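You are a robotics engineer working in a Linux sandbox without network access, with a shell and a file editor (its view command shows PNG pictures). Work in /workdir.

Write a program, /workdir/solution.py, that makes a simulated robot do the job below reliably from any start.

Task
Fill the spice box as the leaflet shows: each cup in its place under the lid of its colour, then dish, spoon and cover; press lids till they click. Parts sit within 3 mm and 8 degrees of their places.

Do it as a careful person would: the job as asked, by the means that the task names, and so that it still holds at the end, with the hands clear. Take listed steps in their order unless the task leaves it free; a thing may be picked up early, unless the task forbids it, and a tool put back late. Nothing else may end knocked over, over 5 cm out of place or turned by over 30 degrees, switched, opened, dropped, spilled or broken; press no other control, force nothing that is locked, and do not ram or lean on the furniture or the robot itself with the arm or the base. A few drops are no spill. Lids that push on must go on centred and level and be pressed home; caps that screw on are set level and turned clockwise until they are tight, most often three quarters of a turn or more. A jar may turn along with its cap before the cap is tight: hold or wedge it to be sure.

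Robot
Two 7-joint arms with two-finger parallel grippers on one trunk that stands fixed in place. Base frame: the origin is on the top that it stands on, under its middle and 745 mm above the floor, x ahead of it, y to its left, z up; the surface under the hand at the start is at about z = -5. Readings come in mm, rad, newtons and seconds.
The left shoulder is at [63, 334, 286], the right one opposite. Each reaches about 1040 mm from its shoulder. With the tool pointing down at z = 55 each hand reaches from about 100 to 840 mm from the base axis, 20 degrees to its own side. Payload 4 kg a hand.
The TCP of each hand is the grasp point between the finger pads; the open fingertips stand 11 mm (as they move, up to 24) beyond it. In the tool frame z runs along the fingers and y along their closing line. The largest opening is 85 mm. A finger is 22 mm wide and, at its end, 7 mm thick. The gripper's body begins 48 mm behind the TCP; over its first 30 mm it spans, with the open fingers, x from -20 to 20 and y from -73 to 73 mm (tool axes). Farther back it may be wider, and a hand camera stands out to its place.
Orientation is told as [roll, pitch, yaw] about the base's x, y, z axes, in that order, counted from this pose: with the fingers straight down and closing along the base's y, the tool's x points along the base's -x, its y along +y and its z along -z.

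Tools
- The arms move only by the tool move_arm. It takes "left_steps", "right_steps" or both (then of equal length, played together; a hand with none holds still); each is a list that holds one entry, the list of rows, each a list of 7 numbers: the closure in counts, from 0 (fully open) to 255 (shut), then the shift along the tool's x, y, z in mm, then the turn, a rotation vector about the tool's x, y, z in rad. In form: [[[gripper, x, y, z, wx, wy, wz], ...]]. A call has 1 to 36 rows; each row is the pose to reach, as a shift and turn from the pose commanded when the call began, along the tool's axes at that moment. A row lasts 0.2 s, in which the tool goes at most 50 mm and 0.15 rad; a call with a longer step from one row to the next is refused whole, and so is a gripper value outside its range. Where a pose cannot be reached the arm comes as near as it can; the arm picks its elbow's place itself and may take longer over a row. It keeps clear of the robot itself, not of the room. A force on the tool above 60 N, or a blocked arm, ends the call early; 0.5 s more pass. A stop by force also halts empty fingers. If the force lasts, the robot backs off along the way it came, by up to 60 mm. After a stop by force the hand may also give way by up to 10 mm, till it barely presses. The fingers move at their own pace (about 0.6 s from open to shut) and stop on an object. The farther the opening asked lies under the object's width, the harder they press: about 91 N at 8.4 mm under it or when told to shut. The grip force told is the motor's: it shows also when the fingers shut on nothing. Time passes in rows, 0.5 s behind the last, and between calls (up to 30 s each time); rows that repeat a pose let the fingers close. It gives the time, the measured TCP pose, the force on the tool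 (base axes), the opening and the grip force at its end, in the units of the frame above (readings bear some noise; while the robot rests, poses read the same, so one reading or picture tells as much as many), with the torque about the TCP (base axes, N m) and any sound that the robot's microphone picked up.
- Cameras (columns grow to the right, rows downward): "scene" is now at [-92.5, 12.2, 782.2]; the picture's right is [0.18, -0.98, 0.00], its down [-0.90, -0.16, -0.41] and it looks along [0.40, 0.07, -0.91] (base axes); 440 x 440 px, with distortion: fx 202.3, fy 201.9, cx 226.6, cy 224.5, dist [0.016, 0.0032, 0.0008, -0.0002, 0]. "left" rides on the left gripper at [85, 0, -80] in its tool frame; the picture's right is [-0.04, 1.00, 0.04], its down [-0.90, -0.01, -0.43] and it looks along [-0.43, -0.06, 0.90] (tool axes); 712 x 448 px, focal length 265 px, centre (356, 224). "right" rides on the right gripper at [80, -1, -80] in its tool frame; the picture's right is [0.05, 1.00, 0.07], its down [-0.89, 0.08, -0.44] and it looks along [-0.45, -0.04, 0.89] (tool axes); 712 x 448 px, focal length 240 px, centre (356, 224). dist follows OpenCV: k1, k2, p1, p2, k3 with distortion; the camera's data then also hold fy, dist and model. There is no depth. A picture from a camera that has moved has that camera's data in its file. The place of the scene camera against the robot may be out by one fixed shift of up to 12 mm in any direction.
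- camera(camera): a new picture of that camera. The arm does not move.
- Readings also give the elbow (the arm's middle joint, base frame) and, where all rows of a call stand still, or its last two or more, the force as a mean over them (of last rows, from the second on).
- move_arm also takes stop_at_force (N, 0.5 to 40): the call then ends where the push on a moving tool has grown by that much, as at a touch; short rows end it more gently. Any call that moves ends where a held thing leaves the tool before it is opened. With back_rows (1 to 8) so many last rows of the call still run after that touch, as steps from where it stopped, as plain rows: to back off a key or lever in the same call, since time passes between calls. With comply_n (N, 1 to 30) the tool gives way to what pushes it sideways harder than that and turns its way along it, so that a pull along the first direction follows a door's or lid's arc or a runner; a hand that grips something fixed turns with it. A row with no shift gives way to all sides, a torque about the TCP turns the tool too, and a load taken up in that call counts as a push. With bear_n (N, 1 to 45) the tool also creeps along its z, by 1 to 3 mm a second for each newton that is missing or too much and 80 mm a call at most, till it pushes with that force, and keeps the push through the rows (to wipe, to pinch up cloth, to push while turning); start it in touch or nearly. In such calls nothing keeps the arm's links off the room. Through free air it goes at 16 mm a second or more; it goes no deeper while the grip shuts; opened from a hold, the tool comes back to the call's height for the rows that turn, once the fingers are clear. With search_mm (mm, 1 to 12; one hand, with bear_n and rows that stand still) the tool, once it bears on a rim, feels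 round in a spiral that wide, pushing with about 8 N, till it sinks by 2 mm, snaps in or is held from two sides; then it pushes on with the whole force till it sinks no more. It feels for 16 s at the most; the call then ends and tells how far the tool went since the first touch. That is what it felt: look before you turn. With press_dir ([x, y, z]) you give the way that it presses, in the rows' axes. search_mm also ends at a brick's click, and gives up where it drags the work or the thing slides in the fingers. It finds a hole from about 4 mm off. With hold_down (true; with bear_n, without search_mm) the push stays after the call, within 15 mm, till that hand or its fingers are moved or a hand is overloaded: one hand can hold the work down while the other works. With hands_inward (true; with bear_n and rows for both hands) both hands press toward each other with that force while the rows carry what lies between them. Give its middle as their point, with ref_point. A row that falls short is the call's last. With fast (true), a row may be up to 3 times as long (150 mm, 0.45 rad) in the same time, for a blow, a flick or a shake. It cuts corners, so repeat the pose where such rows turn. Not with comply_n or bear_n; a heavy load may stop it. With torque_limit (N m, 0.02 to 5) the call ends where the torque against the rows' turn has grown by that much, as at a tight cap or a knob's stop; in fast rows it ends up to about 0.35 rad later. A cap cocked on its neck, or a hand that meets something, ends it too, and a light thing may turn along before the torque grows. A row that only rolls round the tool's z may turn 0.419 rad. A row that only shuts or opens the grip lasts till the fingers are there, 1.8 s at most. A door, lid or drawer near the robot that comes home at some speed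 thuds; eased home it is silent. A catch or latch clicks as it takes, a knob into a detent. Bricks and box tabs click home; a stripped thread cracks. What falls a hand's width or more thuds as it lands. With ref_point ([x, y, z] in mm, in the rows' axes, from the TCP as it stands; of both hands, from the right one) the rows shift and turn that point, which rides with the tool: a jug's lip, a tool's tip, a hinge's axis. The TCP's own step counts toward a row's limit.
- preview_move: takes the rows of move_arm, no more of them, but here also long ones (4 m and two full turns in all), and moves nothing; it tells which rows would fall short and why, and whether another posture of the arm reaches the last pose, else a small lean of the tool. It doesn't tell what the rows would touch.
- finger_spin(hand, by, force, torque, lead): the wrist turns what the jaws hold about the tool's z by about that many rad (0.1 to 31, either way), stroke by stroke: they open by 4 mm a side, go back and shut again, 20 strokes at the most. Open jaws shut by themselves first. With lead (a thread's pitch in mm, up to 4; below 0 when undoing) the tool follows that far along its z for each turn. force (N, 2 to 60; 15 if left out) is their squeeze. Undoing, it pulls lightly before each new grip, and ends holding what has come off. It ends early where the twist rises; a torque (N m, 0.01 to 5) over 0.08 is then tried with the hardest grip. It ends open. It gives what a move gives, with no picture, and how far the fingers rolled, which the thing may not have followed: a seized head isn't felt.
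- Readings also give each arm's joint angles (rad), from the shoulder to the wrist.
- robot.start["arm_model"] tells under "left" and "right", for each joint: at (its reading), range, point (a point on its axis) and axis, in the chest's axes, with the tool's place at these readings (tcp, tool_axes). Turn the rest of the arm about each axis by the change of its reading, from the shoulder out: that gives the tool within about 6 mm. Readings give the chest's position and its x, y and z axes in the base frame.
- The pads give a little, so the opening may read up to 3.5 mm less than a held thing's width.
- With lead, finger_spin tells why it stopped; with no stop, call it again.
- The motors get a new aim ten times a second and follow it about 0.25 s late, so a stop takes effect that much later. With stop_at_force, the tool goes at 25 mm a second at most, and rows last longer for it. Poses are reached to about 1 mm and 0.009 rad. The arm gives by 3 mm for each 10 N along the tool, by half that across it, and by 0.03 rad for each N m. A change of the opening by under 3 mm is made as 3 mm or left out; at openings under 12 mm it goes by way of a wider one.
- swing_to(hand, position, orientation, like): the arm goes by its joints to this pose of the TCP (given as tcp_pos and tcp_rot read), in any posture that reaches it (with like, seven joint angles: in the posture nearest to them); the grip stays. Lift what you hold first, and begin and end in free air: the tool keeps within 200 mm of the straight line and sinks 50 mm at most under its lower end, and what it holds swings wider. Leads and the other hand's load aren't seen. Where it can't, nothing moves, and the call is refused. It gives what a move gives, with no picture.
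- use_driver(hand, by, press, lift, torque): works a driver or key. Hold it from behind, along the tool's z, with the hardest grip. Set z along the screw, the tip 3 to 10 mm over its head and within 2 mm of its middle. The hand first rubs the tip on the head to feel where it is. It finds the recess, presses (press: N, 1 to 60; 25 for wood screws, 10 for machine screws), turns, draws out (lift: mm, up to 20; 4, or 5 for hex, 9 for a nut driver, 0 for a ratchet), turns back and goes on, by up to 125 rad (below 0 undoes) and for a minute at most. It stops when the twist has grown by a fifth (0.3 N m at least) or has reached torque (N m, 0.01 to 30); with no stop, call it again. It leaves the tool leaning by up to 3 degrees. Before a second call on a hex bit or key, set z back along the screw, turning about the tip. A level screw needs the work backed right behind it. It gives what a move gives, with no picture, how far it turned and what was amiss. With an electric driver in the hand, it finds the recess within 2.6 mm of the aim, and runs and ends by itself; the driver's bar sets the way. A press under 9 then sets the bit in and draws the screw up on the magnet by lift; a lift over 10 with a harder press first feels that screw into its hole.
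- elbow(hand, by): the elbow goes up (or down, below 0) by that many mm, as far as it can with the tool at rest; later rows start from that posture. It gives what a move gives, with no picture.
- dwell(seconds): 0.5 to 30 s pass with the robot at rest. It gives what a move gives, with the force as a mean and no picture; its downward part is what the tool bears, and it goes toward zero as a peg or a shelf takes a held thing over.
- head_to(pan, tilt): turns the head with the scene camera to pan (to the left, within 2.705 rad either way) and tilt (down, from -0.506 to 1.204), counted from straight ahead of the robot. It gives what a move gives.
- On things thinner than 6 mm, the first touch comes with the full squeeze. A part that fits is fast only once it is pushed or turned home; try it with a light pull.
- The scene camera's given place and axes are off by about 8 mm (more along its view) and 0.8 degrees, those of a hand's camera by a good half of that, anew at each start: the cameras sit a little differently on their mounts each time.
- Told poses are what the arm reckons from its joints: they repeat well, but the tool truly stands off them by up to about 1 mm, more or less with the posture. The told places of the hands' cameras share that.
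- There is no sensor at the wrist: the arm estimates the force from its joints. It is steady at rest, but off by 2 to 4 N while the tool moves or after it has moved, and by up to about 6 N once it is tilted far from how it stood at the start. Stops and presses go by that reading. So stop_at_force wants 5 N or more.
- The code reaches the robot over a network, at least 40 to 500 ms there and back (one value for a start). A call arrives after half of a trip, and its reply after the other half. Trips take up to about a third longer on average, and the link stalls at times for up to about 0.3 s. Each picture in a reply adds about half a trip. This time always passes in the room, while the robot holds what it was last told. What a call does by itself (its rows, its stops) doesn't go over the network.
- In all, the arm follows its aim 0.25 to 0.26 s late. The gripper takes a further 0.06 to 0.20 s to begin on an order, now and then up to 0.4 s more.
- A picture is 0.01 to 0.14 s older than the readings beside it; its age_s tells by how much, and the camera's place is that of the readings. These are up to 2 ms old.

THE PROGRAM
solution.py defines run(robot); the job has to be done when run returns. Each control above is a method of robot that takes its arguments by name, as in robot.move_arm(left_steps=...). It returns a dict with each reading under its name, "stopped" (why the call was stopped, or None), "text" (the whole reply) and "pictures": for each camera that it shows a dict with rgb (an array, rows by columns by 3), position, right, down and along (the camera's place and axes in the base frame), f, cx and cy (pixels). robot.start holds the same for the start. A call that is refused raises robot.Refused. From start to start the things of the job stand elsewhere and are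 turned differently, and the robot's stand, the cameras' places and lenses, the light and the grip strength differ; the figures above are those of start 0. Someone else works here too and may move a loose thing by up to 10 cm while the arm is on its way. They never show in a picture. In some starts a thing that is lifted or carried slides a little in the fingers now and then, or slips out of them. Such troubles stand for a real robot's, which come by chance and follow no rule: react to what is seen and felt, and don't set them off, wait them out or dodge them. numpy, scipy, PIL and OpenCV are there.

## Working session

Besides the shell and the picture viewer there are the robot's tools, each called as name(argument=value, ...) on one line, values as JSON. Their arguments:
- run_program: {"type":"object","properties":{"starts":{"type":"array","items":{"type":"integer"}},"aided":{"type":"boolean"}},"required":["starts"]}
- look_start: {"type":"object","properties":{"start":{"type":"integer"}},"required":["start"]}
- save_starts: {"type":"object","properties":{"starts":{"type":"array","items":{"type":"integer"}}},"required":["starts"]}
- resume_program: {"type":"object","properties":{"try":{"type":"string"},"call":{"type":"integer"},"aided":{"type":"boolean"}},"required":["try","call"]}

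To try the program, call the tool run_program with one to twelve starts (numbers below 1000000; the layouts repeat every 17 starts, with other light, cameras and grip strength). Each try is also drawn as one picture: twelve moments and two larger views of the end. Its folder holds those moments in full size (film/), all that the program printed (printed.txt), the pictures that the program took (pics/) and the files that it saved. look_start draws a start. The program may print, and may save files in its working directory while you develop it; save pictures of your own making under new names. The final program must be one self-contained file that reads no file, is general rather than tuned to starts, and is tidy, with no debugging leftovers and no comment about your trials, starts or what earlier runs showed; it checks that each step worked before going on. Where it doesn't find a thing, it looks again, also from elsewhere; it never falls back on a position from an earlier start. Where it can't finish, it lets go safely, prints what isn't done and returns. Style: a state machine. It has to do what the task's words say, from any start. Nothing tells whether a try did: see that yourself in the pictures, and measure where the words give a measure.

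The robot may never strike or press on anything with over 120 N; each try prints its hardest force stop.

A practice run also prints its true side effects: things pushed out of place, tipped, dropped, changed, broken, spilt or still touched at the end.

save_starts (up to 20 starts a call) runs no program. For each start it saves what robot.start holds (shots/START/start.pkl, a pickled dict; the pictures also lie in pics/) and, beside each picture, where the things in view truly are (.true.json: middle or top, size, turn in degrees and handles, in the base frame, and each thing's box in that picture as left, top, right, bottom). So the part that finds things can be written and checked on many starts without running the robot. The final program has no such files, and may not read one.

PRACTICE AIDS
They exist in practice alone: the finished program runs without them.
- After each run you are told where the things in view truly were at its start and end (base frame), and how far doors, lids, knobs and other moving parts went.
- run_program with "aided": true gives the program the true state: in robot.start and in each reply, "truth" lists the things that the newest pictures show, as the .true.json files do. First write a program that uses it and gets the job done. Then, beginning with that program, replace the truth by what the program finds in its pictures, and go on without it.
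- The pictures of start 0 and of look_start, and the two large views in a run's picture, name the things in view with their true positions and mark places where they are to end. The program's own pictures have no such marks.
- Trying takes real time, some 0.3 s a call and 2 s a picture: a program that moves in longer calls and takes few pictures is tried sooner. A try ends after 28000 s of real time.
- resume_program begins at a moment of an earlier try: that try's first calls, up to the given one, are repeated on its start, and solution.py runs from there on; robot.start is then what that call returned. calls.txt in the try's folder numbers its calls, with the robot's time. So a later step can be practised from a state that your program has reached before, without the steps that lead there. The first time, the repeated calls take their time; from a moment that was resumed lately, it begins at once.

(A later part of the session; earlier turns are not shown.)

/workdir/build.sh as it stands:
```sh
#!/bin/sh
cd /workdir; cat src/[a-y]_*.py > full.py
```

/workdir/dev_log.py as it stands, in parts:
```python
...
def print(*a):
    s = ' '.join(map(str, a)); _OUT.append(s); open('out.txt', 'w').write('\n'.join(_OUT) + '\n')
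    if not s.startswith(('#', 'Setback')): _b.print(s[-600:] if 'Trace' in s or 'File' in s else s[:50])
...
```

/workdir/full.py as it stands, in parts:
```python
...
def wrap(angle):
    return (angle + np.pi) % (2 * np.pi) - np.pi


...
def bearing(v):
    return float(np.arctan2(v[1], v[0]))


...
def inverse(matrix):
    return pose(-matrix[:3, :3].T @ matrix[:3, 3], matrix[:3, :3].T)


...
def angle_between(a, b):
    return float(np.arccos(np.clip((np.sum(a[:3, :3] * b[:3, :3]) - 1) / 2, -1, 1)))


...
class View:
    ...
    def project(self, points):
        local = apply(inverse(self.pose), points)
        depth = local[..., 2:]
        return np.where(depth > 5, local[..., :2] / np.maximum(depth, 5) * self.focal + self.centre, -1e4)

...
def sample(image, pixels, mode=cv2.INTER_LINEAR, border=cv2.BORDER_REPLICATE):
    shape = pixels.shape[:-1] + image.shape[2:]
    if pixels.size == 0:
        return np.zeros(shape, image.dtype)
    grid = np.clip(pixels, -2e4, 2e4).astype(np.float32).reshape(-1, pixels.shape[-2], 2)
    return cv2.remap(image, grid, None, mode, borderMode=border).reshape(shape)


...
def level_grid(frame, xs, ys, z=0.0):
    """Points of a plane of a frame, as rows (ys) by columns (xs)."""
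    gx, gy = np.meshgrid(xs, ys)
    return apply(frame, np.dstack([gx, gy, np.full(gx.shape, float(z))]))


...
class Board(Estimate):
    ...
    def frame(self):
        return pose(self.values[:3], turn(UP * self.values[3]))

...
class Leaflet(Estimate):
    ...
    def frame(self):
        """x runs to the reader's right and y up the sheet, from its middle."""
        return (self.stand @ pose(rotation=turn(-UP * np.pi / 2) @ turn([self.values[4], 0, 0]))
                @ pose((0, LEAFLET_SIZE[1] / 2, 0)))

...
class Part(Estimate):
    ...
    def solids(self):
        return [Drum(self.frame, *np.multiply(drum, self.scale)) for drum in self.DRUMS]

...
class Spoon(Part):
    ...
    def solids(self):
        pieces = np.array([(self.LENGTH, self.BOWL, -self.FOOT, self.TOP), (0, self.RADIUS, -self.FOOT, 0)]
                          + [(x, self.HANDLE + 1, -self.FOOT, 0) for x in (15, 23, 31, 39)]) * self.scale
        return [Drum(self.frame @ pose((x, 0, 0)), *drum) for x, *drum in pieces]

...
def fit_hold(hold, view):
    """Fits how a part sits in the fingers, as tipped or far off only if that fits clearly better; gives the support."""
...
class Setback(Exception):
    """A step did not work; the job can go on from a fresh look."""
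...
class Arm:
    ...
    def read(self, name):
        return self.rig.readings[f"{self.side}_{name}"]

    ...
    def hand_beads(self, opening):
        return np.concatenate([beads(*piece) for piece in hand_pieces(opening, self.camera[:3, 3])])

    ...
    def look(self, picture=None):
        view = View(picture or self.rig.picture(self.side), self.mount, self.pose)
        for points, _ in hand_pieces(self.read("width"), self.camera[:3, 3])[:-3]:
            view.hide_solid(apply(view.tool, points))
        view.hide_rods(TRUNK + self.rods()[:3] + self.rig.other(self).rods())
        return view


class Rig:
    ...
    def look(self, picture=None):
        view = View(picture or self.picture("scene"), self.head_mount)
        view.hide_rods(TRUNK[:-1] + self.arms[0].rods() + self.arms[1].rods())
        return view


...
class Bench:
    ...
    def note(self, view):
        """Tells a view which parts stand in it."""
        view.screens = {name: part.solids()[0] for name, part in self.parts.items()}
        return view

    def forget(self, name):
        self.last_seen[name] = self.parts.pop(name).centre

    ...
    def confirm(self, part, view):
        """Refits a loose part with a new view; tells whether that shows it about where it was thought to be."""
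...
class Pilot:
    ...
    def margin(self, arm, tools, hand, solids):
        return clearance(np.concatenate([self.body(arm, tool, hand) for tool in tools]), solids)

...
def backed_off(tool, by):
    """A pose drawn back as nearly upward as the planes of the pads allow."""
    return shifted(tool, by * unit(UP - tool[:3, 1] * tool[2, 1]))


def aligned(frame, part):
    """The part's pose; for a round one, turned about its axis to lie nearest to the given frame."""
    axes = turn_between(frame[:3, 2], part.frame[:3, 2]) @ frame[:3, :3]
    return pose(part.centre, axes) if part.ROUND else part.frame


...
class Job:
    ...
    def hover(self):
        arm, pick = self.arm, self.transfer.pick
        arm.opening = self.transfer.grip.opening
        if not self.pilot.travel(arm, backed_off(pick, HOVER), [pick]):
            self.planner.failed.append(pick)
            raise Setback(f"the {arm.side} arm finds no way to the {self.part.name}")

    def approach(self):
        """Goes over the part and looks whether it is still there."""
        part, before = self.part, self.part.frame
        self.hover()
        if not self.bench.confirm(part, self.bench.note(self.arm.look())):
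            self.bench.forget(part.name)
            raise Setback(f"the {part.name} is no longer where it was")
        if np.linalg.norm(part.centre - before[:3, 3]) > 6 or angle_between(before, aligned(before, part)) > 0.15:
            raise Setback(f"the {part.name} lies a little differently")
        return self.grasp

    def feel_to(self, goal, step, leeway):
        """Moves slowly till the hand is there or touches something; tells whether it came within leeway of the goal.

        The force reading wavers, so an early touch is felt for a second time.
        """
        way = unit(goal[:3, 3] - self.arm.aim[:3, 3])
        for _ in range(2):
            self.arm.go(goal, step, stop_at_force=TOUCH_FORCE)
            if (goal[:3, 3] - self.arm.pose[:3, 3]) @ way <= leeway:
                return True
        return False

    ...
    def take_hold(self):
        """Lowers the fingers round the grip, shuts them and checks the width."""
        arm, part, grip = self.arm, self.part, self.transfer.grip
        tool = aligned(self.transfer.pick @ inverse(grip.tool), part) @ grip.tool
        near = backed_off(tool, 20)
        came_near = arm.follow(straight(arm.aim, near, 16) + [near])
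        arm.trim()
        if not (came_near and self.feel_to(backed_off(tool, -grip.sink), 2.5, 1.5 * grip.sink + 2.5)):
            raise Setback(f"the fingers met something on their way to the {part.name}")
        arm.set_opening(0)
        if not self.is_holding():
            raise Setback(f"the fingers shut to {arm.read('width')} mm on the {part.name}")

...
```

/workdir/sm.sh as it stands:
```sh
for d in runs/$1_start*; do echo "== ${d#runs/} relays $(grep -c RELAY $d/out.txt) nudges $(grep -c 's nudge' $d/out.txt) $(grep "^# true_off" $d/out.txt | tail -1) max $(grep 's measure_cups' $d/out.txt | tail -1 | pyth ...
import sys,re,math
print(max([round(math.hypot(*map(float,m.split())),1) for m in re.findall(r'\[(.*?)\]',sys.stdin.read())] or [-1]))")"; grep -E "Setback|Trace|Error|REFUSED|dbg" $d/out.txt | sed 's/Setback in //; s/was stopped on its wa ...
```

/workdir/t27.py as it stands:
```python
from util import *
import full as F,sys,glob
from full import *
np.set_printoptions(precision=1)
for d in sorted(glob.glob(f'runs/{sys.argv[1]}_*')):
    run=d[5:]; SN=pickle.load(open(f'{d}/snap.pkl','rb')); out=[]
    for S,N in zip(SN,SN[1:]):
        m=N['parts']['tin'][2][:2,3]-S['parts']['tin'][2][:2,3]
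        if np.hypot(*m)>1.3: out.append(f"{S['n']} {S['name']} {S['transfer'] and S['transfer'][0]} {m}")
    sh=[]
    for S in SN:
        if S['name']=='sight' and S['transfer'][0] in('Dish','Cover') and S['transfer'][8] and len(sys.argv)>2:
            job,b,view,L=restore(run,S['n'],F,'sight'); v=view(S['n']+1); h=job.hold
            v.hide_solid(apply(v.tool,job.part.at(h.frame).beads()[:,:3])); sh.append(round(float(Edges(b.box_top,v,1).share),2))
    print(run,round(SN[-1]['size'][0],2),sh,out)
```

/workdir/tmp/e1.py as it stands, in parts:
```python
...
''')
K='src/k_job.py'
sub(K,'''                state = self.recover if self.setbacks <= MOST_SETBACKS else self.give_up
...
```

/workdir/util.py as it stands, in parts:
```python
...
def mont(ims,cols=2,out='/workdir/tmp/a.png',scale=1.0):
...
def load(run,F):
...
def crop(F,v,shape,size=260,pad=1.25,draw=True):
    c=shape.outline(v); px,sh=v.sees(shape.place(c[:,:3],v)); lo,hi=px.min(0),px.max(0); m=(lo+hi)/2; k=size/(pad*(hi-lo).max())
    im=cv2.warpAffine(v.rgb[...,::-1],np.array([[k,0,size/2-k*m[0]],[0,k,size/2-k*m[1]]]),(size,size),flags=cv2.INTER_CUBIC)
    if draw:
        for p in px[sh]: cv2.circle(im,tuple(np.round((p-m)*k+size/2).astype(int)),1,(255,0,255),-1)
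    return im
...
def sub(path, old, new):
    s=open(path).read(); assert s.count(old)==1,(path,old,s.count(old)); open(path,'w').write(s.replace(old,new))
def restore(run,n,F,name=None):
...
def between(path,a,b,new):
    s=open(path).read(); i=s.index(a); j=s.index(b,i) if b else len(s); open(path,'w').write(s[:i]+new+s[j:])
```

View /workdir/tmp/a.png

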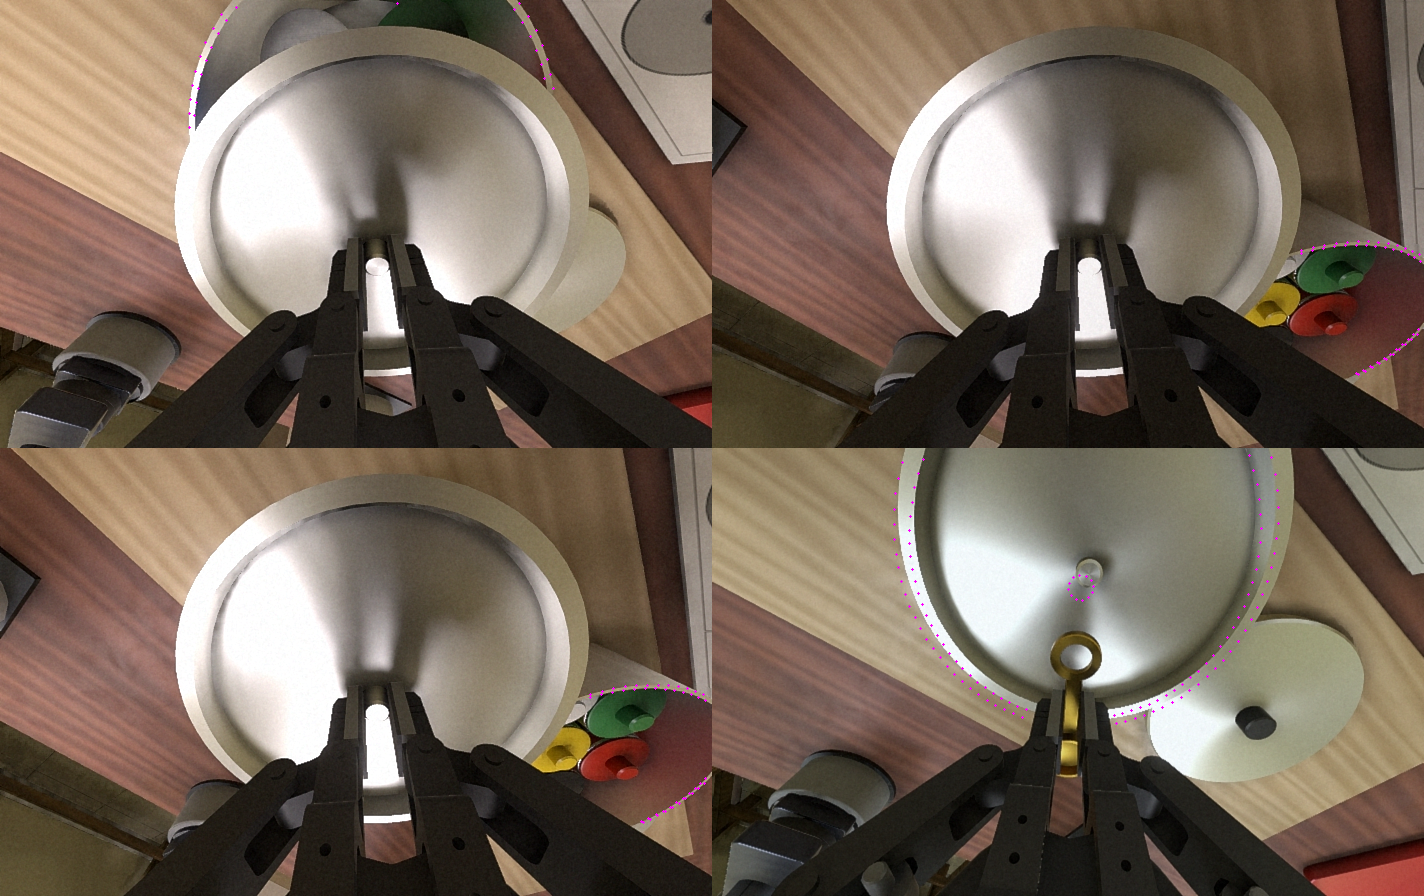

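```bash
cd /workdir && python - <<'E'
from util import *
K='src/k_job.py'
between(K,'    def approach(self):','    def feel_to(','''    def gripping_pose(self):
        """The planned pick, moved along with the part to where that was seen last."""
        grip = self.transfer.grip
        return aligned(self.transfer.pick @ inverse(grip.tool), self.part) @ grip.tool

    def approach(self):
        """Goes over the part and looks whether it is still there, with room for the hand."""
        arm, part, before = self.arm, self.part, self.part.frame
        self.hover()
        if not self.bench.confirm(part, self.bench.note(arm.look())):
            self.bench.forget(part.name)
            raise Setback(f"the {part.name} is no longer where it was")
        room = self.planner.room_at(arm, self.gripping_pose(), arm.opening, self.pilot.solids(arm, [part.name]))
        if (np.linalg.norm(part.centre - before[:3, 3]) > 6 or angle_between(before, aligned(before, part)) > 0.15
                or room < -0.5):
            raise Setback(f"the {part.name} lies a little differently")
        return self.grasp

''')
sub(K,'''        tool = aligned(self.transfer.pick @ inverse(grip.tool), part) @ grip.tool
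''','''        tool = self.gripping_pose()
''')
sub(K,'''        room = self.planner.room_at(arm, self.gripping_pose(), arm.opening, self.pilot.solids(arm, [part.name]))
''','''        room = self.pilot.margin(arm, [backed_off(self.gripping_pose(), 3)], arm.hand_beads(arm.opening),
                                 self.pilot.solids(arm, [part.name]))
''')
E
sh build.sh; cat full.py dev_log.py > solution.py && python -c "import solution"; grep -h -A9 "held thing left" runs/025*/out.txt | cut -c1-140; python - <<'E'
from util import *
import glob
mont([sorted(glob.glob('runs/025_start52/pics/*.png'))[k] for k in (-1,)],1)
import full as F
job,b,view,L=restore('025_start52',80,F)
idx=[i for i in range(60) if L[i][2].get('pictures') and i>1]
SN=pickle.load(open('runs/025_start52/snap.pkl','rb')); i=[k for k in idx if k<=SN[0]['n']][-1]
v=view(i); g=F.level_grid(b.leaflet.frame,np.arange(-210,210,.3),np.arange(148,-148,-.3)); cv2.imwrite('tmp/a.png',F.sample(v.rgb[...,::-1].copy(),v.project(g),cv2.INTER_CUBIC))
print({k:None if a is None else round(np.degrees(F.wrap(a-F.bearing(b.leaflet.frame[:3,0]))),1) for k,a in SN[0]['bearings'].items()},np.degrees(b.board.values[3]),np.degrees(b.leaflet.values[3]))
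E
```

```text
Setback in carry: the left arm was stopped on its way: stopped in row 7 (left hand): the held thing left the tool; the commanded pose is now
#146 350s recover 
#148 350s choose 
#148 360s search s 0.932 n 18
#154 360s choose blue cup left risk 0.0 w 46.6 drop 14 cost 5.8 
#154 369s approach  sup 0.51
#157 378s grasp width 47.3 f 25.7
#163 380s sight hold [-0.2 -1.9  0. ] q 0.47 held  tin 
#165 388s set_down dz [-0.2  0.4 16.2] F [0.6, -2.2, 0.6] 
#168 391s inspect  sup 0.00 off [0.6 1.5 0. ]
--
Setback in carry: the right arm was stopped on its way: stopped in row 16 (right hand): the held thing left the tool; the commanded pose is 
#226 478s recover 
#228 478s choose 
#228 499s search s 1.069 n 18
#239 499s choose red lid left risk 0.0 w 16.0 drop 0 cost 2.7 
#239 507s approach  sup 0.69
#242 515s grasp width 16.0 f 62.0
#248 518s sight hold [ 0.3 -0.7  0. ] q 0.56 held  tin 
#250 534s press dz [0.4 0.1 1.8] F [1.0, -0.4, 0.5] snap
#261 537s inspect  sup 0.00 off [-0.4  0.6  0. ]
{'yellow': None, 'red': np.float64(40.5), 'green': np.float64(100.5), 'white': np.float64(160.5), 'blue': np.float64(-139.5), 'orange': np.float64(-79.5), 'black': np.float64(-19.5), 'spoon': np.float64(-58.3)} -1.39803209346064 -2.512403309177742
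```

View /workdir/tmp/a.png

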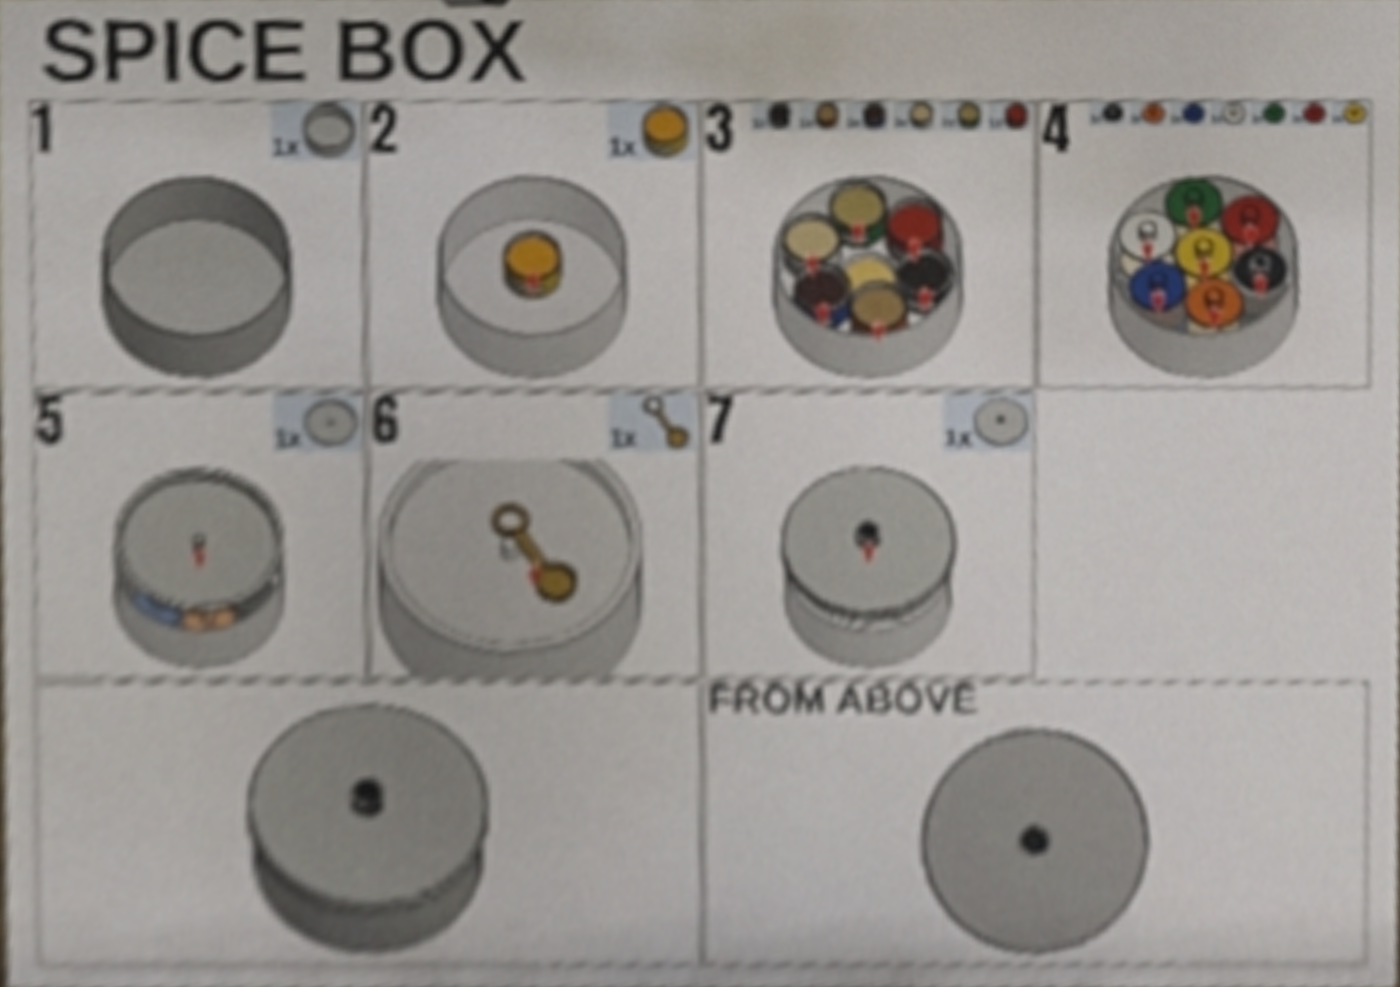

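run_program(starts=[42,43,44,45,46,47,48,49,50,58,70])

```text
start 42: the program ran to its end; ended at 756 s after 427 calls; force stops 0; side effects: none; picture: runs/026_start42/film.png
truly, at the start (base frame, mm): spice tin middle [411.0, 93.0, 38.0], turned -96.0 degrees; yellow turmeric cup middle [188.0, 340.0, 20.0], turned -17.0 degrees; red chilli cup middle [464.0, 532.0, 17.0], turned -31.0 degrees; green coriander cup middle [135.0, 200.0, 12.0], turned 160.0 degrees; white ginger cup middle [227.0, 160.0, 20.0], turned -102.0 degrees; blue mustard cup middle [339.0, 420.0, 20.0], turned -82.0 degrees; orange cumin cup middle [232.0, 441.0, 20.0], turned -171.0 degrees; black pepper cup middle [546.0, 433.0, 12.0], turned -143.0 degrees; inner dish middle [382.0, 299.0, 11.0], turned -89.0 degrees; brass spice spoon middle [255.0, 55.0, 8.0], turned 32.0 degrees; yellow cup lid middle [274.0, -56.0, 13.0], turned -125.0 degrees; red cup lid middle [555.0, -225.0, 10.0], turned -173.0 degrees; green cup lid middle [356.0, -255.0, 13.0], turned -29.0 degrees; white cup lid middle [184.0, -137.0, 5.0], turned -127.0 degrees; blue cup lid middle [445.0, -303.0, 13.0], turned 170.0 degrees; orange cup lid middle [169.0, -40.0, 5.0], turned 59.0 degrees
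truly, at the end (base frame, mm): spice tin middle [411.0, 92.0, 38.0], turned -96.0 degrees; spice tin cover middle [411.0, 92.0, 80.0], turned 3.0 degrees; yellow towel middle [118.0, -613.0, 15.0], its own corners [[153.0, -719.0, -4.0], [196.0, -658.0, 9.0], [49.0, -494.0, -4.0], [156.0, -683.0, 38.0]], 18% lying open; red tray middle [391.0, -631.0, 5.0], turned -79.0 degrees
The spice box is filled and closed.

start 43: the program ran to its end; ended at 813 s after 438 calls; force stops 0; side effects: none; picture: runs/026_start43/film.png
truly, at the start (base frame, mm): spice tin middle [380.0, -48.0, 32.0], turned -107.0 degrees; yellow turmeric cup middle [275.0, 264.0, 15.0], turned -166.0 degrees; red chilli cup middle [485.0, 366.0, 12.0], turned -35.0 degrees; green coriander cup middle [191.0, 229.0, 12.0], turned 6.0 degrees; white ginger cup middle [367.0, 383.0, 12.0], turned -30.0 degrees; blue mustard cup middle [280.0, 342.0, 15.0], turned -125.0 degrees; orange cumin cup middle [378.0, 286.0, 15.0], turned 40.0 degrees; black pepper cup middle [243.0, 63.0, 15.0], turned -19.0 degrees; inner dish middle [406.0, 152.0, 7.0], turned -171.0 degrees; brass spice spoon middle [238.0, 6.0, 4.0], turned 159.0 degrees; yellow cup lid middle [269.0, -468.0, 1.0], turned 108.0 degrees; red cup lid middle [229.0, -104.0, 8.0], turned -92.0 degrees; green cup lid middle [360.0, -368.0, 8.0], turned -92.0 degrees; blue cup lid middle [421.0, -399.0, 8.0], turned 15.0 degrees; orange cup lid middle [205.0, -197.0, 8.0], turned -64.0 degrees; black cup lid middle [31.0, -212.0, 1.0], turned -33.0 degrees
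truly, at the end (base frame, mm): spice tin middle [380.0, -48.0, 32.0], turned -107.0 degrees; yellow turmeric cup middle [379.0, -49.0, 19.0], turned 165.0 degrees; red chilli cup middle [406.0, -90.0, 19.0], turned -105.0 degrees; green coriander cup middle [428.0, -46.0, 19.0], turned -65.0 degrees; blue mustard cup middle [353.0, -5.0, 19.0], turned 170.0 degrees; orange cumin cup middle [329.0, -50.0, 19.0], turned -10.0 degrees; black pepper cup middle [357.0, -93.0, 19.0], turned -25.0 degrees; brass spice spoon middle [355.0, -59.0, 60.0], turned -155.0 degrees; yellow cup lid middle [379.0, -49.0, 40.0], turned -175.0 degrees; red cup lid middle [406.0, -90.0, 40.0], turned -41.0 degrees; green cup lid middle [428.0, -46.0, 40.0], turned -53.0 degrees; white cup lid middle [404.0, -3.0, 40.0], turned 137.0 degrees; blue cup lid middle [353.0, -5.0, 40.0], turned 10.0 degrees; orange cup lid middle [329.0, -50.0, 40.0], turned -35.0 degrees; black cup lid middle [357.0, -93.0, 40.0], turned 0.0 degrees; spice tin cover middle [380.0, -48.0, 72.0], turned 62.0 degrees
The spice box is filled and closed.

start 44: the program ran to its end; ended at 733 s after 426 calls; force stops 0; side effects: none; picture: runs/026_start44/film.png
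truly, at the start (base frame, mm): spice tin middle [388.0, -10.0, 40.0], turned -99.0 degrees; yellow turmeric cup middle [190.0, 353.0, 21.0], turned -154.0 degrees; red chilli cup middle [257.0, 143.0, 21.0], turned -157.0 degrees; green coriander cup middle [61.0, 86.0, 13.0], turned -3.0 degrees; white ginger cup middle [369.0, 408.0, 13.0], turned 37.0 degrees; blue mustard cup middle [219.0, 55.0, 21.0], turned -168.0 degrees; orange cumin cup middle [364.0, 312.0, 21.0], turned -47.0 degrees; black pepper cup middle [467.0, 353.0, 21.0], turned 35.0 degrees; inner dish middle [397.0, 173.0, 12.0], turned -2.0 degrees; brass spice spoon middle [261.0, -41.0, 8.0], turned -77.0 degrees; yellow cup lid middle [335.0, -387.0, 13.0], turned 32.0 degrees; red cup lid middle [603.0, -362.0, 5.0], turned -55.0 degrees; green cup lid middle [237.0, -120.0, 13.0], turned 51.0 degrees; white cup lid middle [106.0, -217.0, 5.0], turned 31.0 degrees; blue cup lid middle [424.0, -432.0, 12.0], turned -135.0 degrees; orange cup lid middle [272.0, -187.0, 13.0], turned -154.0 degrees
truly, at the end (base frame, mm): spice tin middle [389.0, -9.0, 40.0], turned -99.0 degrees; yellow turmeric cup middle [389.0, -10.0, 25.0], turned 177.0 degrees; green coriander cup middle [442.0, 3.0, 25.0], turned -101.0 degrees; white ginger cup middle [407.0, 43.0, 25.0], turned -77.0 degrees; blue mustard cup middle [352.0, 32.0, 25.0], turned -152.0 degrees; orange cumin cup middle [335.0, -22.0, 25.0], turned -35.0 degrees; black pepper cup middle [373.0, -62.0, 25.0], turned 67.0 degrees; inner dish middle [389.0, -8.0, 70.0], turned -21.0 degrees; brass spice spoon middle [365.0, -26.0, 70.0], turned -144.0 degrees; yellow cup lid middle [389.0, -10.0, 48.0], turned 92.0 degrees; red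 cup lid middle [427.0, -49.0, 48.0], turned 52.0 degrees; green cup lid middle [442.0, 3.0, 48.0], turned 20.0 degrees; white cup lid middle [407.0, 43.0, 48.0], turned -52.0 degrees; blue cup lid middle [352.0, 32.0, 48.0], turned -77.0 degrees; orange cup lid middle [335.0, -22.0, 48.0], turned -106.0 degrees; black cup lid middle [373.0, -62.0, 48.0], turned 101.0 degrees
The spice box is filled and closed.

start 45: the program ran to its end; ended at 856 s after 452 calls; force stops 0; side effects: none; picture: runs/026_start45/film.png
truly, at the start (base frame, mm): spice tin middle [394.0, 73.0, 35.0], turned -74.0 degrees; yellow turmeric cup middle [330.0, 432.0, 18.0], turned 101.0 degrees; red chilli cup middle [250.0, 246.0, 18.0], turned -16.0 degrees; green coriander cup middle [137.0, 237.0, 11.0], turned -83.0 degrees; white ginger cup middle [250.0, 150.0, 18.0], turned 25.0 degrees; blue mustard cup middle [475.0, 415.0, 18.0], turned -96.0 degrees; orange cumin cup middle [193.0, 469.0, 15.0], turned 131.0 degrees; black pepper cup middle [504.0, 497.0, 15.0], turned 122.0 degrees; inner dish middle [394.0, 275.0, 11.0], turned -157.0 degrees; brass spice spoon middle [251.0, 67.0, 7.0], turned 83.0 degrees; yellow cup lid middle [228.0, -84.0, 12.0], turned 52.0 degrees; red cup lid middle [523.0, -241.0, 5.0], turned -162.0 degrees; green cup lid middle [279.0, -260.0, 12.0], turned -171.0 degrees; white cup lid middle [104.0, -124.0, 5.0], turned -170.0 degrees; blue cup lid middle [356.0, -356.0, 10.0], turned -37.0 degrees; orange cup lid middle [136.0, -51.0, 5.0], turned 162.0 degrees
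truly, at the end (base frame, mm): spice tin middle [396.0, 71.0, 35.0], turned -73.0 degrees; spice tin cover middle [396.0, 71.0, 74.0], turned 165.0 degrees; red tray middle [288.0, -663.0, 5.0], turned -96.0 degrees; yellow towel middle [-5.0, -590.0, 16.0], its own corners [[13.0, -700.0, -4.0], [65.0, -647.0, 10.0], [-55.0, -462.0, -4.0], [21.0, -666.0, 38.0]], 18% lying open
The spice box is filled and closed.

start 46: the program ran to its end; ended at 776 s after 383 calls; force stops 0; side effects: none; picture: runs/026_start46/film.png
truly, at the start (base frame, mm): spice tin middle [371.0, -69.0, 33.0], turned -101.0 degrees; yellow turmeric cup middle [243.0, 62.0, 15.0], turned -112.0 degrees; red chilli cup middle [521.0, 323.0, 15.0], turned -102.0 degrees; green coriander cup middle [240.0, 313.0, 15.0], turned 120.0 degrees; white ginger cup middle [346.0, 390.0, 8.0], turned 48.0 degrees; blue mustard cup middle [254.0, 202.0, 15.0], turned 102.0 degrees; orange cumin cup middle [160.0, 201.0, 8.0], turned 4.0 degrees; black pepper cup middle [426.0, 352.0, 15.0], turned -11.0 degrees; inner dish middle [403.0, 155.0, 7.0], turned -63.0 degrees; brass spice spoon middle [248.0, -17.0, 4.0], turned 95.0 degrees; yellow cup lid middle [234.0, -191.0, 8.0], turned 90.0 degrees; red cup lid middle [593.0, -371.0, 1.0], turned -54.0 degrees; green cup lid middle [246.0, -125.0, 8.0], turned -39.0 degrees; white cup lid middle [283.0, -351.0, 8.0], turned -134.0 degrees; blue cup lid middle [314.0, -470.0, 7.0], turned -127.0 degrees; orange cup lid middle [198.0, -399.0, 8.0], turned -39.0 degrees
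truly, at the end (base frame, mm): spice tin middle [372.0, -69.0, 33.0], turned -101.0 degrees; yellow turmeric cup middle [371.0, -69.0, 19.0], turned -133.0 degrees; red chilli cup middle [398.0, -110.0, 19.0], turned -150.0 degrees; white ginger cup middle [395.0, -24.0, 19.0], turned -53.0 degrees; blue mustard cup middle [344.0, -25.0, 19.0], turned -30.0 degrees; orange cumin cup middle [323.0, -72.0, 19.0], turned -29.0 degrees; black pepper cup middle [348.0, -114.0, 19.0], turned 40.0 degrees; brass spice spoon middle [347.0, -81.0, 61.0], turned -154.0 degrees; yellow cup lid middle [371.0, -69.0, 40.0], turned 110.0 degrees; red cup lid middle [398.0, -110.0, 40.0], turned -75.0 degrees; green cup lid middle [422.0, -66.0, 40.0], turned -84.0 degrees; white cup lid middle [395.0, -24.0, 40.0], turned -75.0 degrees; blue cup lid middle [344.0, -25.0, 40.0], turned -77.0 degrees; orange cup lid middle [323.0, -72.0, 40.0], turned 72.0 degrees; black cup lid middle [348.0, -114.0, 40.0], turned 168.0 degrees; spice tin cover middle [372.0, -69.0, 73.0], turned 22.0 degrees
The spice box is filled and closed.

start 47: the program ran to its end; ended at 807 s after 455 calls; force stops 0; side effects: none; picture: runs/026_start47/film.png
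truly, at the start (base frame, mm): spice tin middle [392.0, -47.0, 38.0], turned -89.0 degrees; yellow turmeric cup middle [202.0, 382.0, 11.0], turned -22.0 degrees; red chilli cup middle [320.0, 377.0, 15.0], turned -124.0 degrees; green coriander cup middle [186.0, 147.0, 16.0], turned 139.0 degrees; white ginger cup middle [334.0, 307.0, 19.0], turned -76.0 degrees; blue mustard cup middle [237.0, 35.0, 19.0], turned -178.0 degrees; orange cumin cup middle [182.0, 261.0, 16.0], turned 98.0 degrees; black pepper cup middle [475.0, 372.0, 18.0], turned -85.0 degrees; inner dish middle [376.0, 152.0, 10.0], turned -145.0 degrees; brass spice spoon middle [245.0, -46.0, 7.0], turned -104.0 degrees; yellow cup lid middle [380.0, -485.0, 4.0], turned 24.0 degrees; red cup lid middle [593.0, -278.0, 4.0], turned 178.0 degrees; green cup lid middle [143.0, -173.0, 4.0], turned -17.0 degrees; white cup lid middle [225.0, -378.0, 10.0], turned 57.0 degrees; blue cup lid middle [266.0, -178.0, 12.0], turned -13.0 degrees; orange cup lid middle [343.0, -392.0, 12.0], turned 68.0 degrees
truly, at the end (base frame, mm): spice tin middle [391.0, -48.0, 38.0], turned -89.0 degrees; spice tin cover middle [391.0, -48.0, 82.0], turned 25.0 degrees; yellow towel middle [82.0, -735.0, 14.0], its own corners [[111.0, -843.0, -6.0], [157.0, -785.0, 8.0], [19.0, -613.0, -6.0], [116.0, -808.0, 36.0]], 18% lying open; red tray middle [356.0, -748.0, 3.0], turned -111.0 degrees
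The spice box is filled and closed.

start 48: the program ran to its end; ended at 854 s after 378 calls; force stops 0; side effects: none; picture: runs/026_start48/film.png
truly, at the start (base frame, mm): spice tin middle [366.0, -289.0, 40.0], turned -91.0 degrees; yellow turmeric cup middle [88.0, -96.0, 14.0], turned -74.0 degrees; red chilli cup middle [214.0, -38.0, 21.0], turned -107.0 degrees; green coriander cup middle [134.0, 53.0, 18.0], turned -40.0 degrees; white ginger cup middle [344.0, 44.0, 21.0], turned 176.0 degrees; blue mustard cup middle [206.0, -217.0, 21.0], turned -35.0 degrees; orange cumin cup middle [278.0, 101.0, 21.0], turned -84.0 degrees; black pepper cup middle [410.0, 71.0, 21.0], turned 44.0 degrees; inner dish middle [349.0, -95.0, 12.0], turned 49.0 degrees; brass spice spoon middle [206.0, -295.0, 9.0], turned 155.0 degrees; yellow cup lid middle [441.0, -679.0, 14.0], turned 166.0 degrees; red cup lid middle [314.0, -669.0, 14.0], turned -159.0 degrees; green cup lid middle [208.0, -496.0, 14.0], turned 44.0 degrees; white cup lid middle [215.0, -369.0, 14.0], turned 82.0 degrees; blue cup lid middle [218.0, -611.0, 14.0], turned 140.0 degrees; orange cup lid middle [368.0, -701.0, 14.0], turned 138.0 degrees
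truly, at the end (base frame, mm): spice tin middle [365.0, -289.0, 40.0], turned -91.0 degrees; inner dish middle [365.0, -289.0, 69.0], turned 26.0 degrees; brass spice spoon middle [340.0, -305.0, 70.0], turned -146.0 degrees; spice tin cover middle [365.0, -289.0, 83.0], turned 53.0 degrees
The spice box is filled and closed.

start 49: the program ran to its end; ended at 740 s after 421 calls; force stops 0; side effects: none; picture: runs/026_start49/film.png
truly, at the start (base frame, mm): spice tin middle [397.0, -206.0, 44.0], turned -80.0 degrees; yellow turmeric cup middle [127.0, 9.0, 17.0], turned 71.0 degrees; red chilli cup middle [338.0, 230.0, 22.0], turned 104.0 degrees; green coriander cup middle [103.0, -92.0, 17.0], turned 173.0 degrees; white ginger cup middle [239.0, -114.0, 25.0], turned 81.0 degrees; blue mustard cup middle [234.0, -19.0, 25.0], turned 68.0 degrees; orange cumin cup middle [291.0, 113.0, 25.0], turned -101.0 degrees; black pepper cup middle [491.0, 202.0, 23.0], turned -32.0 degrees; inner dish middle [393.0, -4.0, 16.0], turned -67.0 degrees; brass spice spoon middle [239.0, -209.0, 12.0], turned 93.0 degrees; yellow cup lid middle [239.0, -291.0, 18.0], turned 160.0 degrees; red cup lid middle [478.0, -583.0, 18.0], turned 108.0 degrees; green cup lid middle [330.0, -569.0, 18.0], turned 59.0 degrees; white cup lid middle [82.0, -466.0, 10.0], turned 106.0 degrees; blue cup lid middle [264.0, -370.0, 18.0], turned -11.0 degrees; orange cup lid middle [403.0, -558.0, 18.0], turned 158.0 degrees
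truly, at the end (base frame, mm): spice tin middle [397.0, -205.0, 44.0], turned -79.0 degrees; inner dish middle [397.0, -205.0, 74.0], turned -91.0 degrees; brass spice spoon middle [372.0, -223.0, 75.0], turned -147.0 degrees; spice tin cover middle [397.0, -205.0, 89.0], turned -119.0 degrees; yellow towel middle [68.0, -895.0, 20.0], its own corners [[98.0, -1002.0, 0.0], [144.0, -944.0, 14.0], [6.0, -773.0, 0.0], [103.0, -967.0, 42.0]], 18% lying open
The spice box is filled and closed.

start 50: the program ran to its end; ended at 752 s after 421 calls; force stops 0; side effects: none; picture: runs/026_start50/film.png
truly, at the start (base frame, mm): spice tin middle [462.0, 220.0, 37.0], turned -44.0 degrees; yellow turmeric cup middle [330.0, 529.0, 10.0], turned 114.0 degrees; red chilli cup middle [619.0, 521.0, 18.0], turned 160.0 degrees; green coriander cup middle [700.0, 531.0, 18.0], turned -41.0 degrees; white ginger cup middle [488.0, 513.0, 18.0], turned -78.0 degrees; blue mustard cup middle [398.0, 403.0, 18.0], turned -39.0 degrees; orange cumin cup middle [441.0, 676.0, 10.0], turned 137.0 degrees; black pepper cup middle [802.0, 421.0, 14.0], turned 145.0 degrees; inner dish middle [577.0, 383.0, 9.0], turned 85.0 degrees; brass spice spoon middle [346.0, 339.0, 6.0], turned 33.0 degrees; yellow cup lid middle [236.0, 227.0, 11.0], turned 129.0 degrees; red cup lid middle [424.0, -95.0, 3.0], turned -70.0 degrees; green cup lid middle [103.0, 75.0, 11.0], turned 83.0 degrees; white cup lid middle [283.0, 278.0, 11.0], turned 71.0 degrees; blue cup lid middle [114.0, -42.0, 3.0], turned 151.0 degrees; orange cup lid middle [165.0, 50.0, 11.0], turned -45.0 degrees
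truly, at the end (base frame, mm): spice tin middle [463.0, 221.0, 37.0], turned -43.0 degrees; spice tin cover middle [463.0, 221.0, 81.0], turned -145.0 degrees
The spice box is filled and closed.

start 58: the program ran to its end; ended at 1038 s after 501 calls; force stops 0; side effects: none; picture: runs/026_start58/film.png
truly, at the start (base frame, mm): spice tin middle [376.0, -73.0, 41.0], turned 80.0 degrees; yellow turmeric cup middle [356.0, 320.0, 22.0], turned -32.0 degrees; red chilli cup middle [296.0, 235.0, 22.0], turned 98.0 degrees; green coriander cup middle [145.0, 40.0, 14.0], turned -4.0 degrees; white ginger cup middle [229.0, 11.0, 22.0], turned 11.0 degrees; blue mustard cup middle [218.0, 279.0, 22.0], turned -149.0 degrees; orange cumin cup middle [137.0, 173.0, 14.0], turned -81.0 degrees; black pepper cup middle [513.0, 357.0, 14.0], turned -108.0 degrees; inner dish middle [366.0, 121.0, 12.0], turned 50.0 degrees; brass spice spoon middle [239.0, -79.0, 9.0], turned 89.0 degrees; yellow cup lid middle [339.0, -498.0, 12.0], turned -104.0 degrees; red cup lid middle [566.0, -388.0, 7.0], turned 118.0 degrees; green cup lid middle [229.0, -421.0, 14.0], turned -28.0 degrees; white cup lid middle [236.0, -223.0, 14.0], turned -81.0 degrees; blue cup lid middle [376.0, -436.0, 14.0], turned 108.0 degrees; orange cup lid middle [105.0, -220.0, 7.0], turned 152.0 degrees
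truly, at the end (base frame, mm): spice tin middle [376.0, -73.0, 41.0], turned 80.0 degrees; spice tin cover middle [376.0, -73.0, 86.0], turned 58.0 degrees; red tray middle [291.0, -765.0, 6.0], turned -110.0 degrees; yellow towel middle [29.0, -755.0, 17.0], its own corners [[54.0, -864.0, -3.0], [102.0, -808.0, 10.0], [-27.0, -630.0, -3.0], [60.0, -829.0, 39.0]], 18% lying open
The spice box is filled and closed.

start 70: the program ran to its end; ended at 995 s after 544 calls; force stops 0; side effects: none; picture: runs/026_start70/film.png
truly, at the start (base frame, mm): spice tin middle [351.0, -11.0, 37.0], turned -89.0 degrees; yellow turmeric cup middle [11.0, 182.0, 11.0], turned -143.0 degrees; red chilli cup middle [351.0, 394.0, 19.0], turned -18.0 degrees; green coriander cup middle [254.0, 256.0, 19.0], turned -119.0 degrees; white ginger cup middle [217.0, 71.0, 19.0], turned 43.0 degrees; blue mustard cup middle [305.0, 316.0, 19.0], turned -179.0 degrees; orange cumin cup middle [475.0, 337.0, 19.0], turned 13.0 degrees; black pepper cup middle [255.0, 137.0, 19.0], turned -144.0 degrees; inner dish middle [394.0, 172.0, 11.0], turned 79.0 degrees; brass spice spoon middle [221.0, -4.0, 7.0], turned 80.0 degrees; yellow cup lid middle [200.0, -247.0, 12.0], turned -177.0 degrees; red cup lid middle [553.0, -325.0, 4.0], turned -138.0 degrees; green cup lid middle [224.0, -370.0, 12.0], turned 86.0 degrees; white cup lid middle [333.0, -354.0, 12.0], turned 128.0 degrees; blue cup lid middle [242.0, -103.0, 12.0], turned 42.0 degrees; orange cup lid middle [114.0, -139.0, 4.0], turned 152.0 degrees
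truly, at the end (base frame, mm): spice tin middle [352.0, -12.0, 37.0], turned -89.0 degrees; spice tin cover middle [352.0, -12.0, 79.0], turned 54.0 degrees; red tray middle [191.0, -678.0, 4.0], turned -84.0 degrees
The spice box is filled and closed.
```

```bash
cd /workdir && sh sm.sh 026 10; python t27.py 026 | cut -c1-200
```

```text
== 026_start42 relays 2 nudges 0  max 1.6
      1 approach: the right arm finds no way to the yellow cup
      1 approach: the black lid lies a little differently
== 026_start43 relays 2 nudges 0  max 1.4
      2 approach: the white cup lies a little differently
== 026_start44 relays 2 nudges 0  max 1.7
      1 approach: the spoon lies a little differently
      1 sight: the spoon has slid in the fingers
== 026_start45 relays 2 nudges 2  max 1.4
      1 grasp: the fingers shut to 0.0 mm on the black cup
== 026_start46 relays 0 nudges 0  max 1.7
== 026_start47 relays 3 nudges 1  max 1.7
      2 approach: the red cup lies a little differently
      1 approach: the dish is no longer where it was
== 026_start48 relays 1 nudges 0  max 1.3
== 026_start49 relays 4 nudges 0  max 1.4
      1 carry: the right arm  16 (right hand): the held thing left the tool
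== 026_start50 relays 2 nudges 0  max 1.6
      1 grasp: the fingers shut to 0.0 mm on the blue cup
== 026_start58 relays 2 nudges 3  max 1.7
      1 carry: the left arm  4 (left hand): the held thing left the tool
      1 sight: the black lid has slid in the fingers
      1 approach: the spoon lies a little differently
      1 sight: the spoon has slid in the fingers
== 026_start70 relays 1 nudges 4  max 1.5
      1 sight: the spoon has slid in the fingers
      2 set_down: the spoon met something over its place
      1 approach: the spoon lies a little differently
026_start42 1.01 [] []
026_start43 0.96 [] []
026_start44 1.05 [] ['302 sight Lid [-1.4 -0.4]']
026_start45 0.94 [] ['79 inspect Cup [ 2.2 -0.5]', '205 inspect Cup [ 0.5 -2.2]']
026_start46 0.97 [] ['204 sight Lid [ 0.5 -1.3]']
026_start47 1.05 [] []
026_start48 1.03 [] ['76 sight Cup [ 1.1 -1.4]', '248 sight Lid [-1.1  0.8]']
026_start49 1.07 [] []
026_start50 1.05 [] []
026_start58 1.07 [] []
026_start70 1.0 [] []
```

```bash
cd /workdir && cat > t29.py <<'E'
from util import *
import full as F,glob,sys
from full import *
np.set_printoptions(precision=1); ims=[]
for d in sorted(glob.glob(f'runs/{sys.argv[1]}_*')):
    run=d[5:]; SN=pickle.load(open(f'{d}/snap.pkl','rb'))
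    for S,N in zip(SN,SN[1:]):
        if S['name']=='sight' and S['transfer'][0]=='Spoon' and S['transfer'][4]['width']>15:
            job,b,view,L=restore(run,S['n'],F,'sight'); v=view(S['n']+1); h=job.hold; q=fit_hold(h,v)
            print(run,S['n'],'side',round(np.degrees(bearing(h.grip.tool[:3,0]))),h.values*[1,1,57],round(q,2),'w',job.arm.read('width'),round(h.grip.width,1))
            ims.append(crop(F,v,h,300,1.5)); break
mont(ims,5)
E
python t29.py "02[56]"; grep -h -A22 "choose spoon.*w 2[0-9]" runs/026_start70/out.txt | cut -c1-120
```

```text
025_start53 416 side -60 [ -1.8   5.  -19. ] 0.73 w 25.9 26.8
026_start44 377 side 90 [-2.8 -0.8  6.9] 0.61 w 28.5 28.3
026_start50 375 side -90 [0.1 0.5 0. ] 0.47 w 28.0 28.1
026_start58 450 side -120 [ 1.  -1.2 -4.7] 0.7 w 27.9 28.8
026_start70 472 side -60 [ -0.2  -0.  -12.8] 0.57 w 24.8 26.7
#463 861s choose spoon right risk 1.0 w 26.7 drop 0 cost 10.0 RELAY
#463 865s approach  sup 0.56
#466 873s grasp width 24.8 f 67.5
#472 875s sight hold [ -0.2  -0.  -12.8] q 0.57 held  tin 
Setback in sight: the spoon has slid in the fingers
#473 878s recover 
#475 878s rethink 
#477 881s sight hold [-0.5 -0.2  0. ] q 0.53 held  tin 
#479 889s set_down dz [ 0.3 -0.   6.6] F [1.3, 0.5, 1.2] snap
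Setback in set_down: the spoon met something over its place
#481 892s recover 
#483 892s rethink 
#485 894s sight hold [0.6 0.2 0. ] q 0.54 held  tin 
#487 902s set_down dz [ 0.1 -0.1  6.1] F [1.5, 0.5, 2.0] snap
Setback in set_down: the spoon met something over its place
#489 905s recover 
#491 905s rethink 
#493 907s sight hold [-0.5  0.4  0. ] q 0.50 held  tin 
#495 913s set_down dz [0.4 0.4 5.7] F [0.6, -0.8, 1.6] snap
#498 917s choose spoon left risk 0.0 w 8.0 drop 0 cost 5.0 
#498 930s approach  sup 0.59
Setback in approach: the spoon lies a little differently
#504 934s recover 
```

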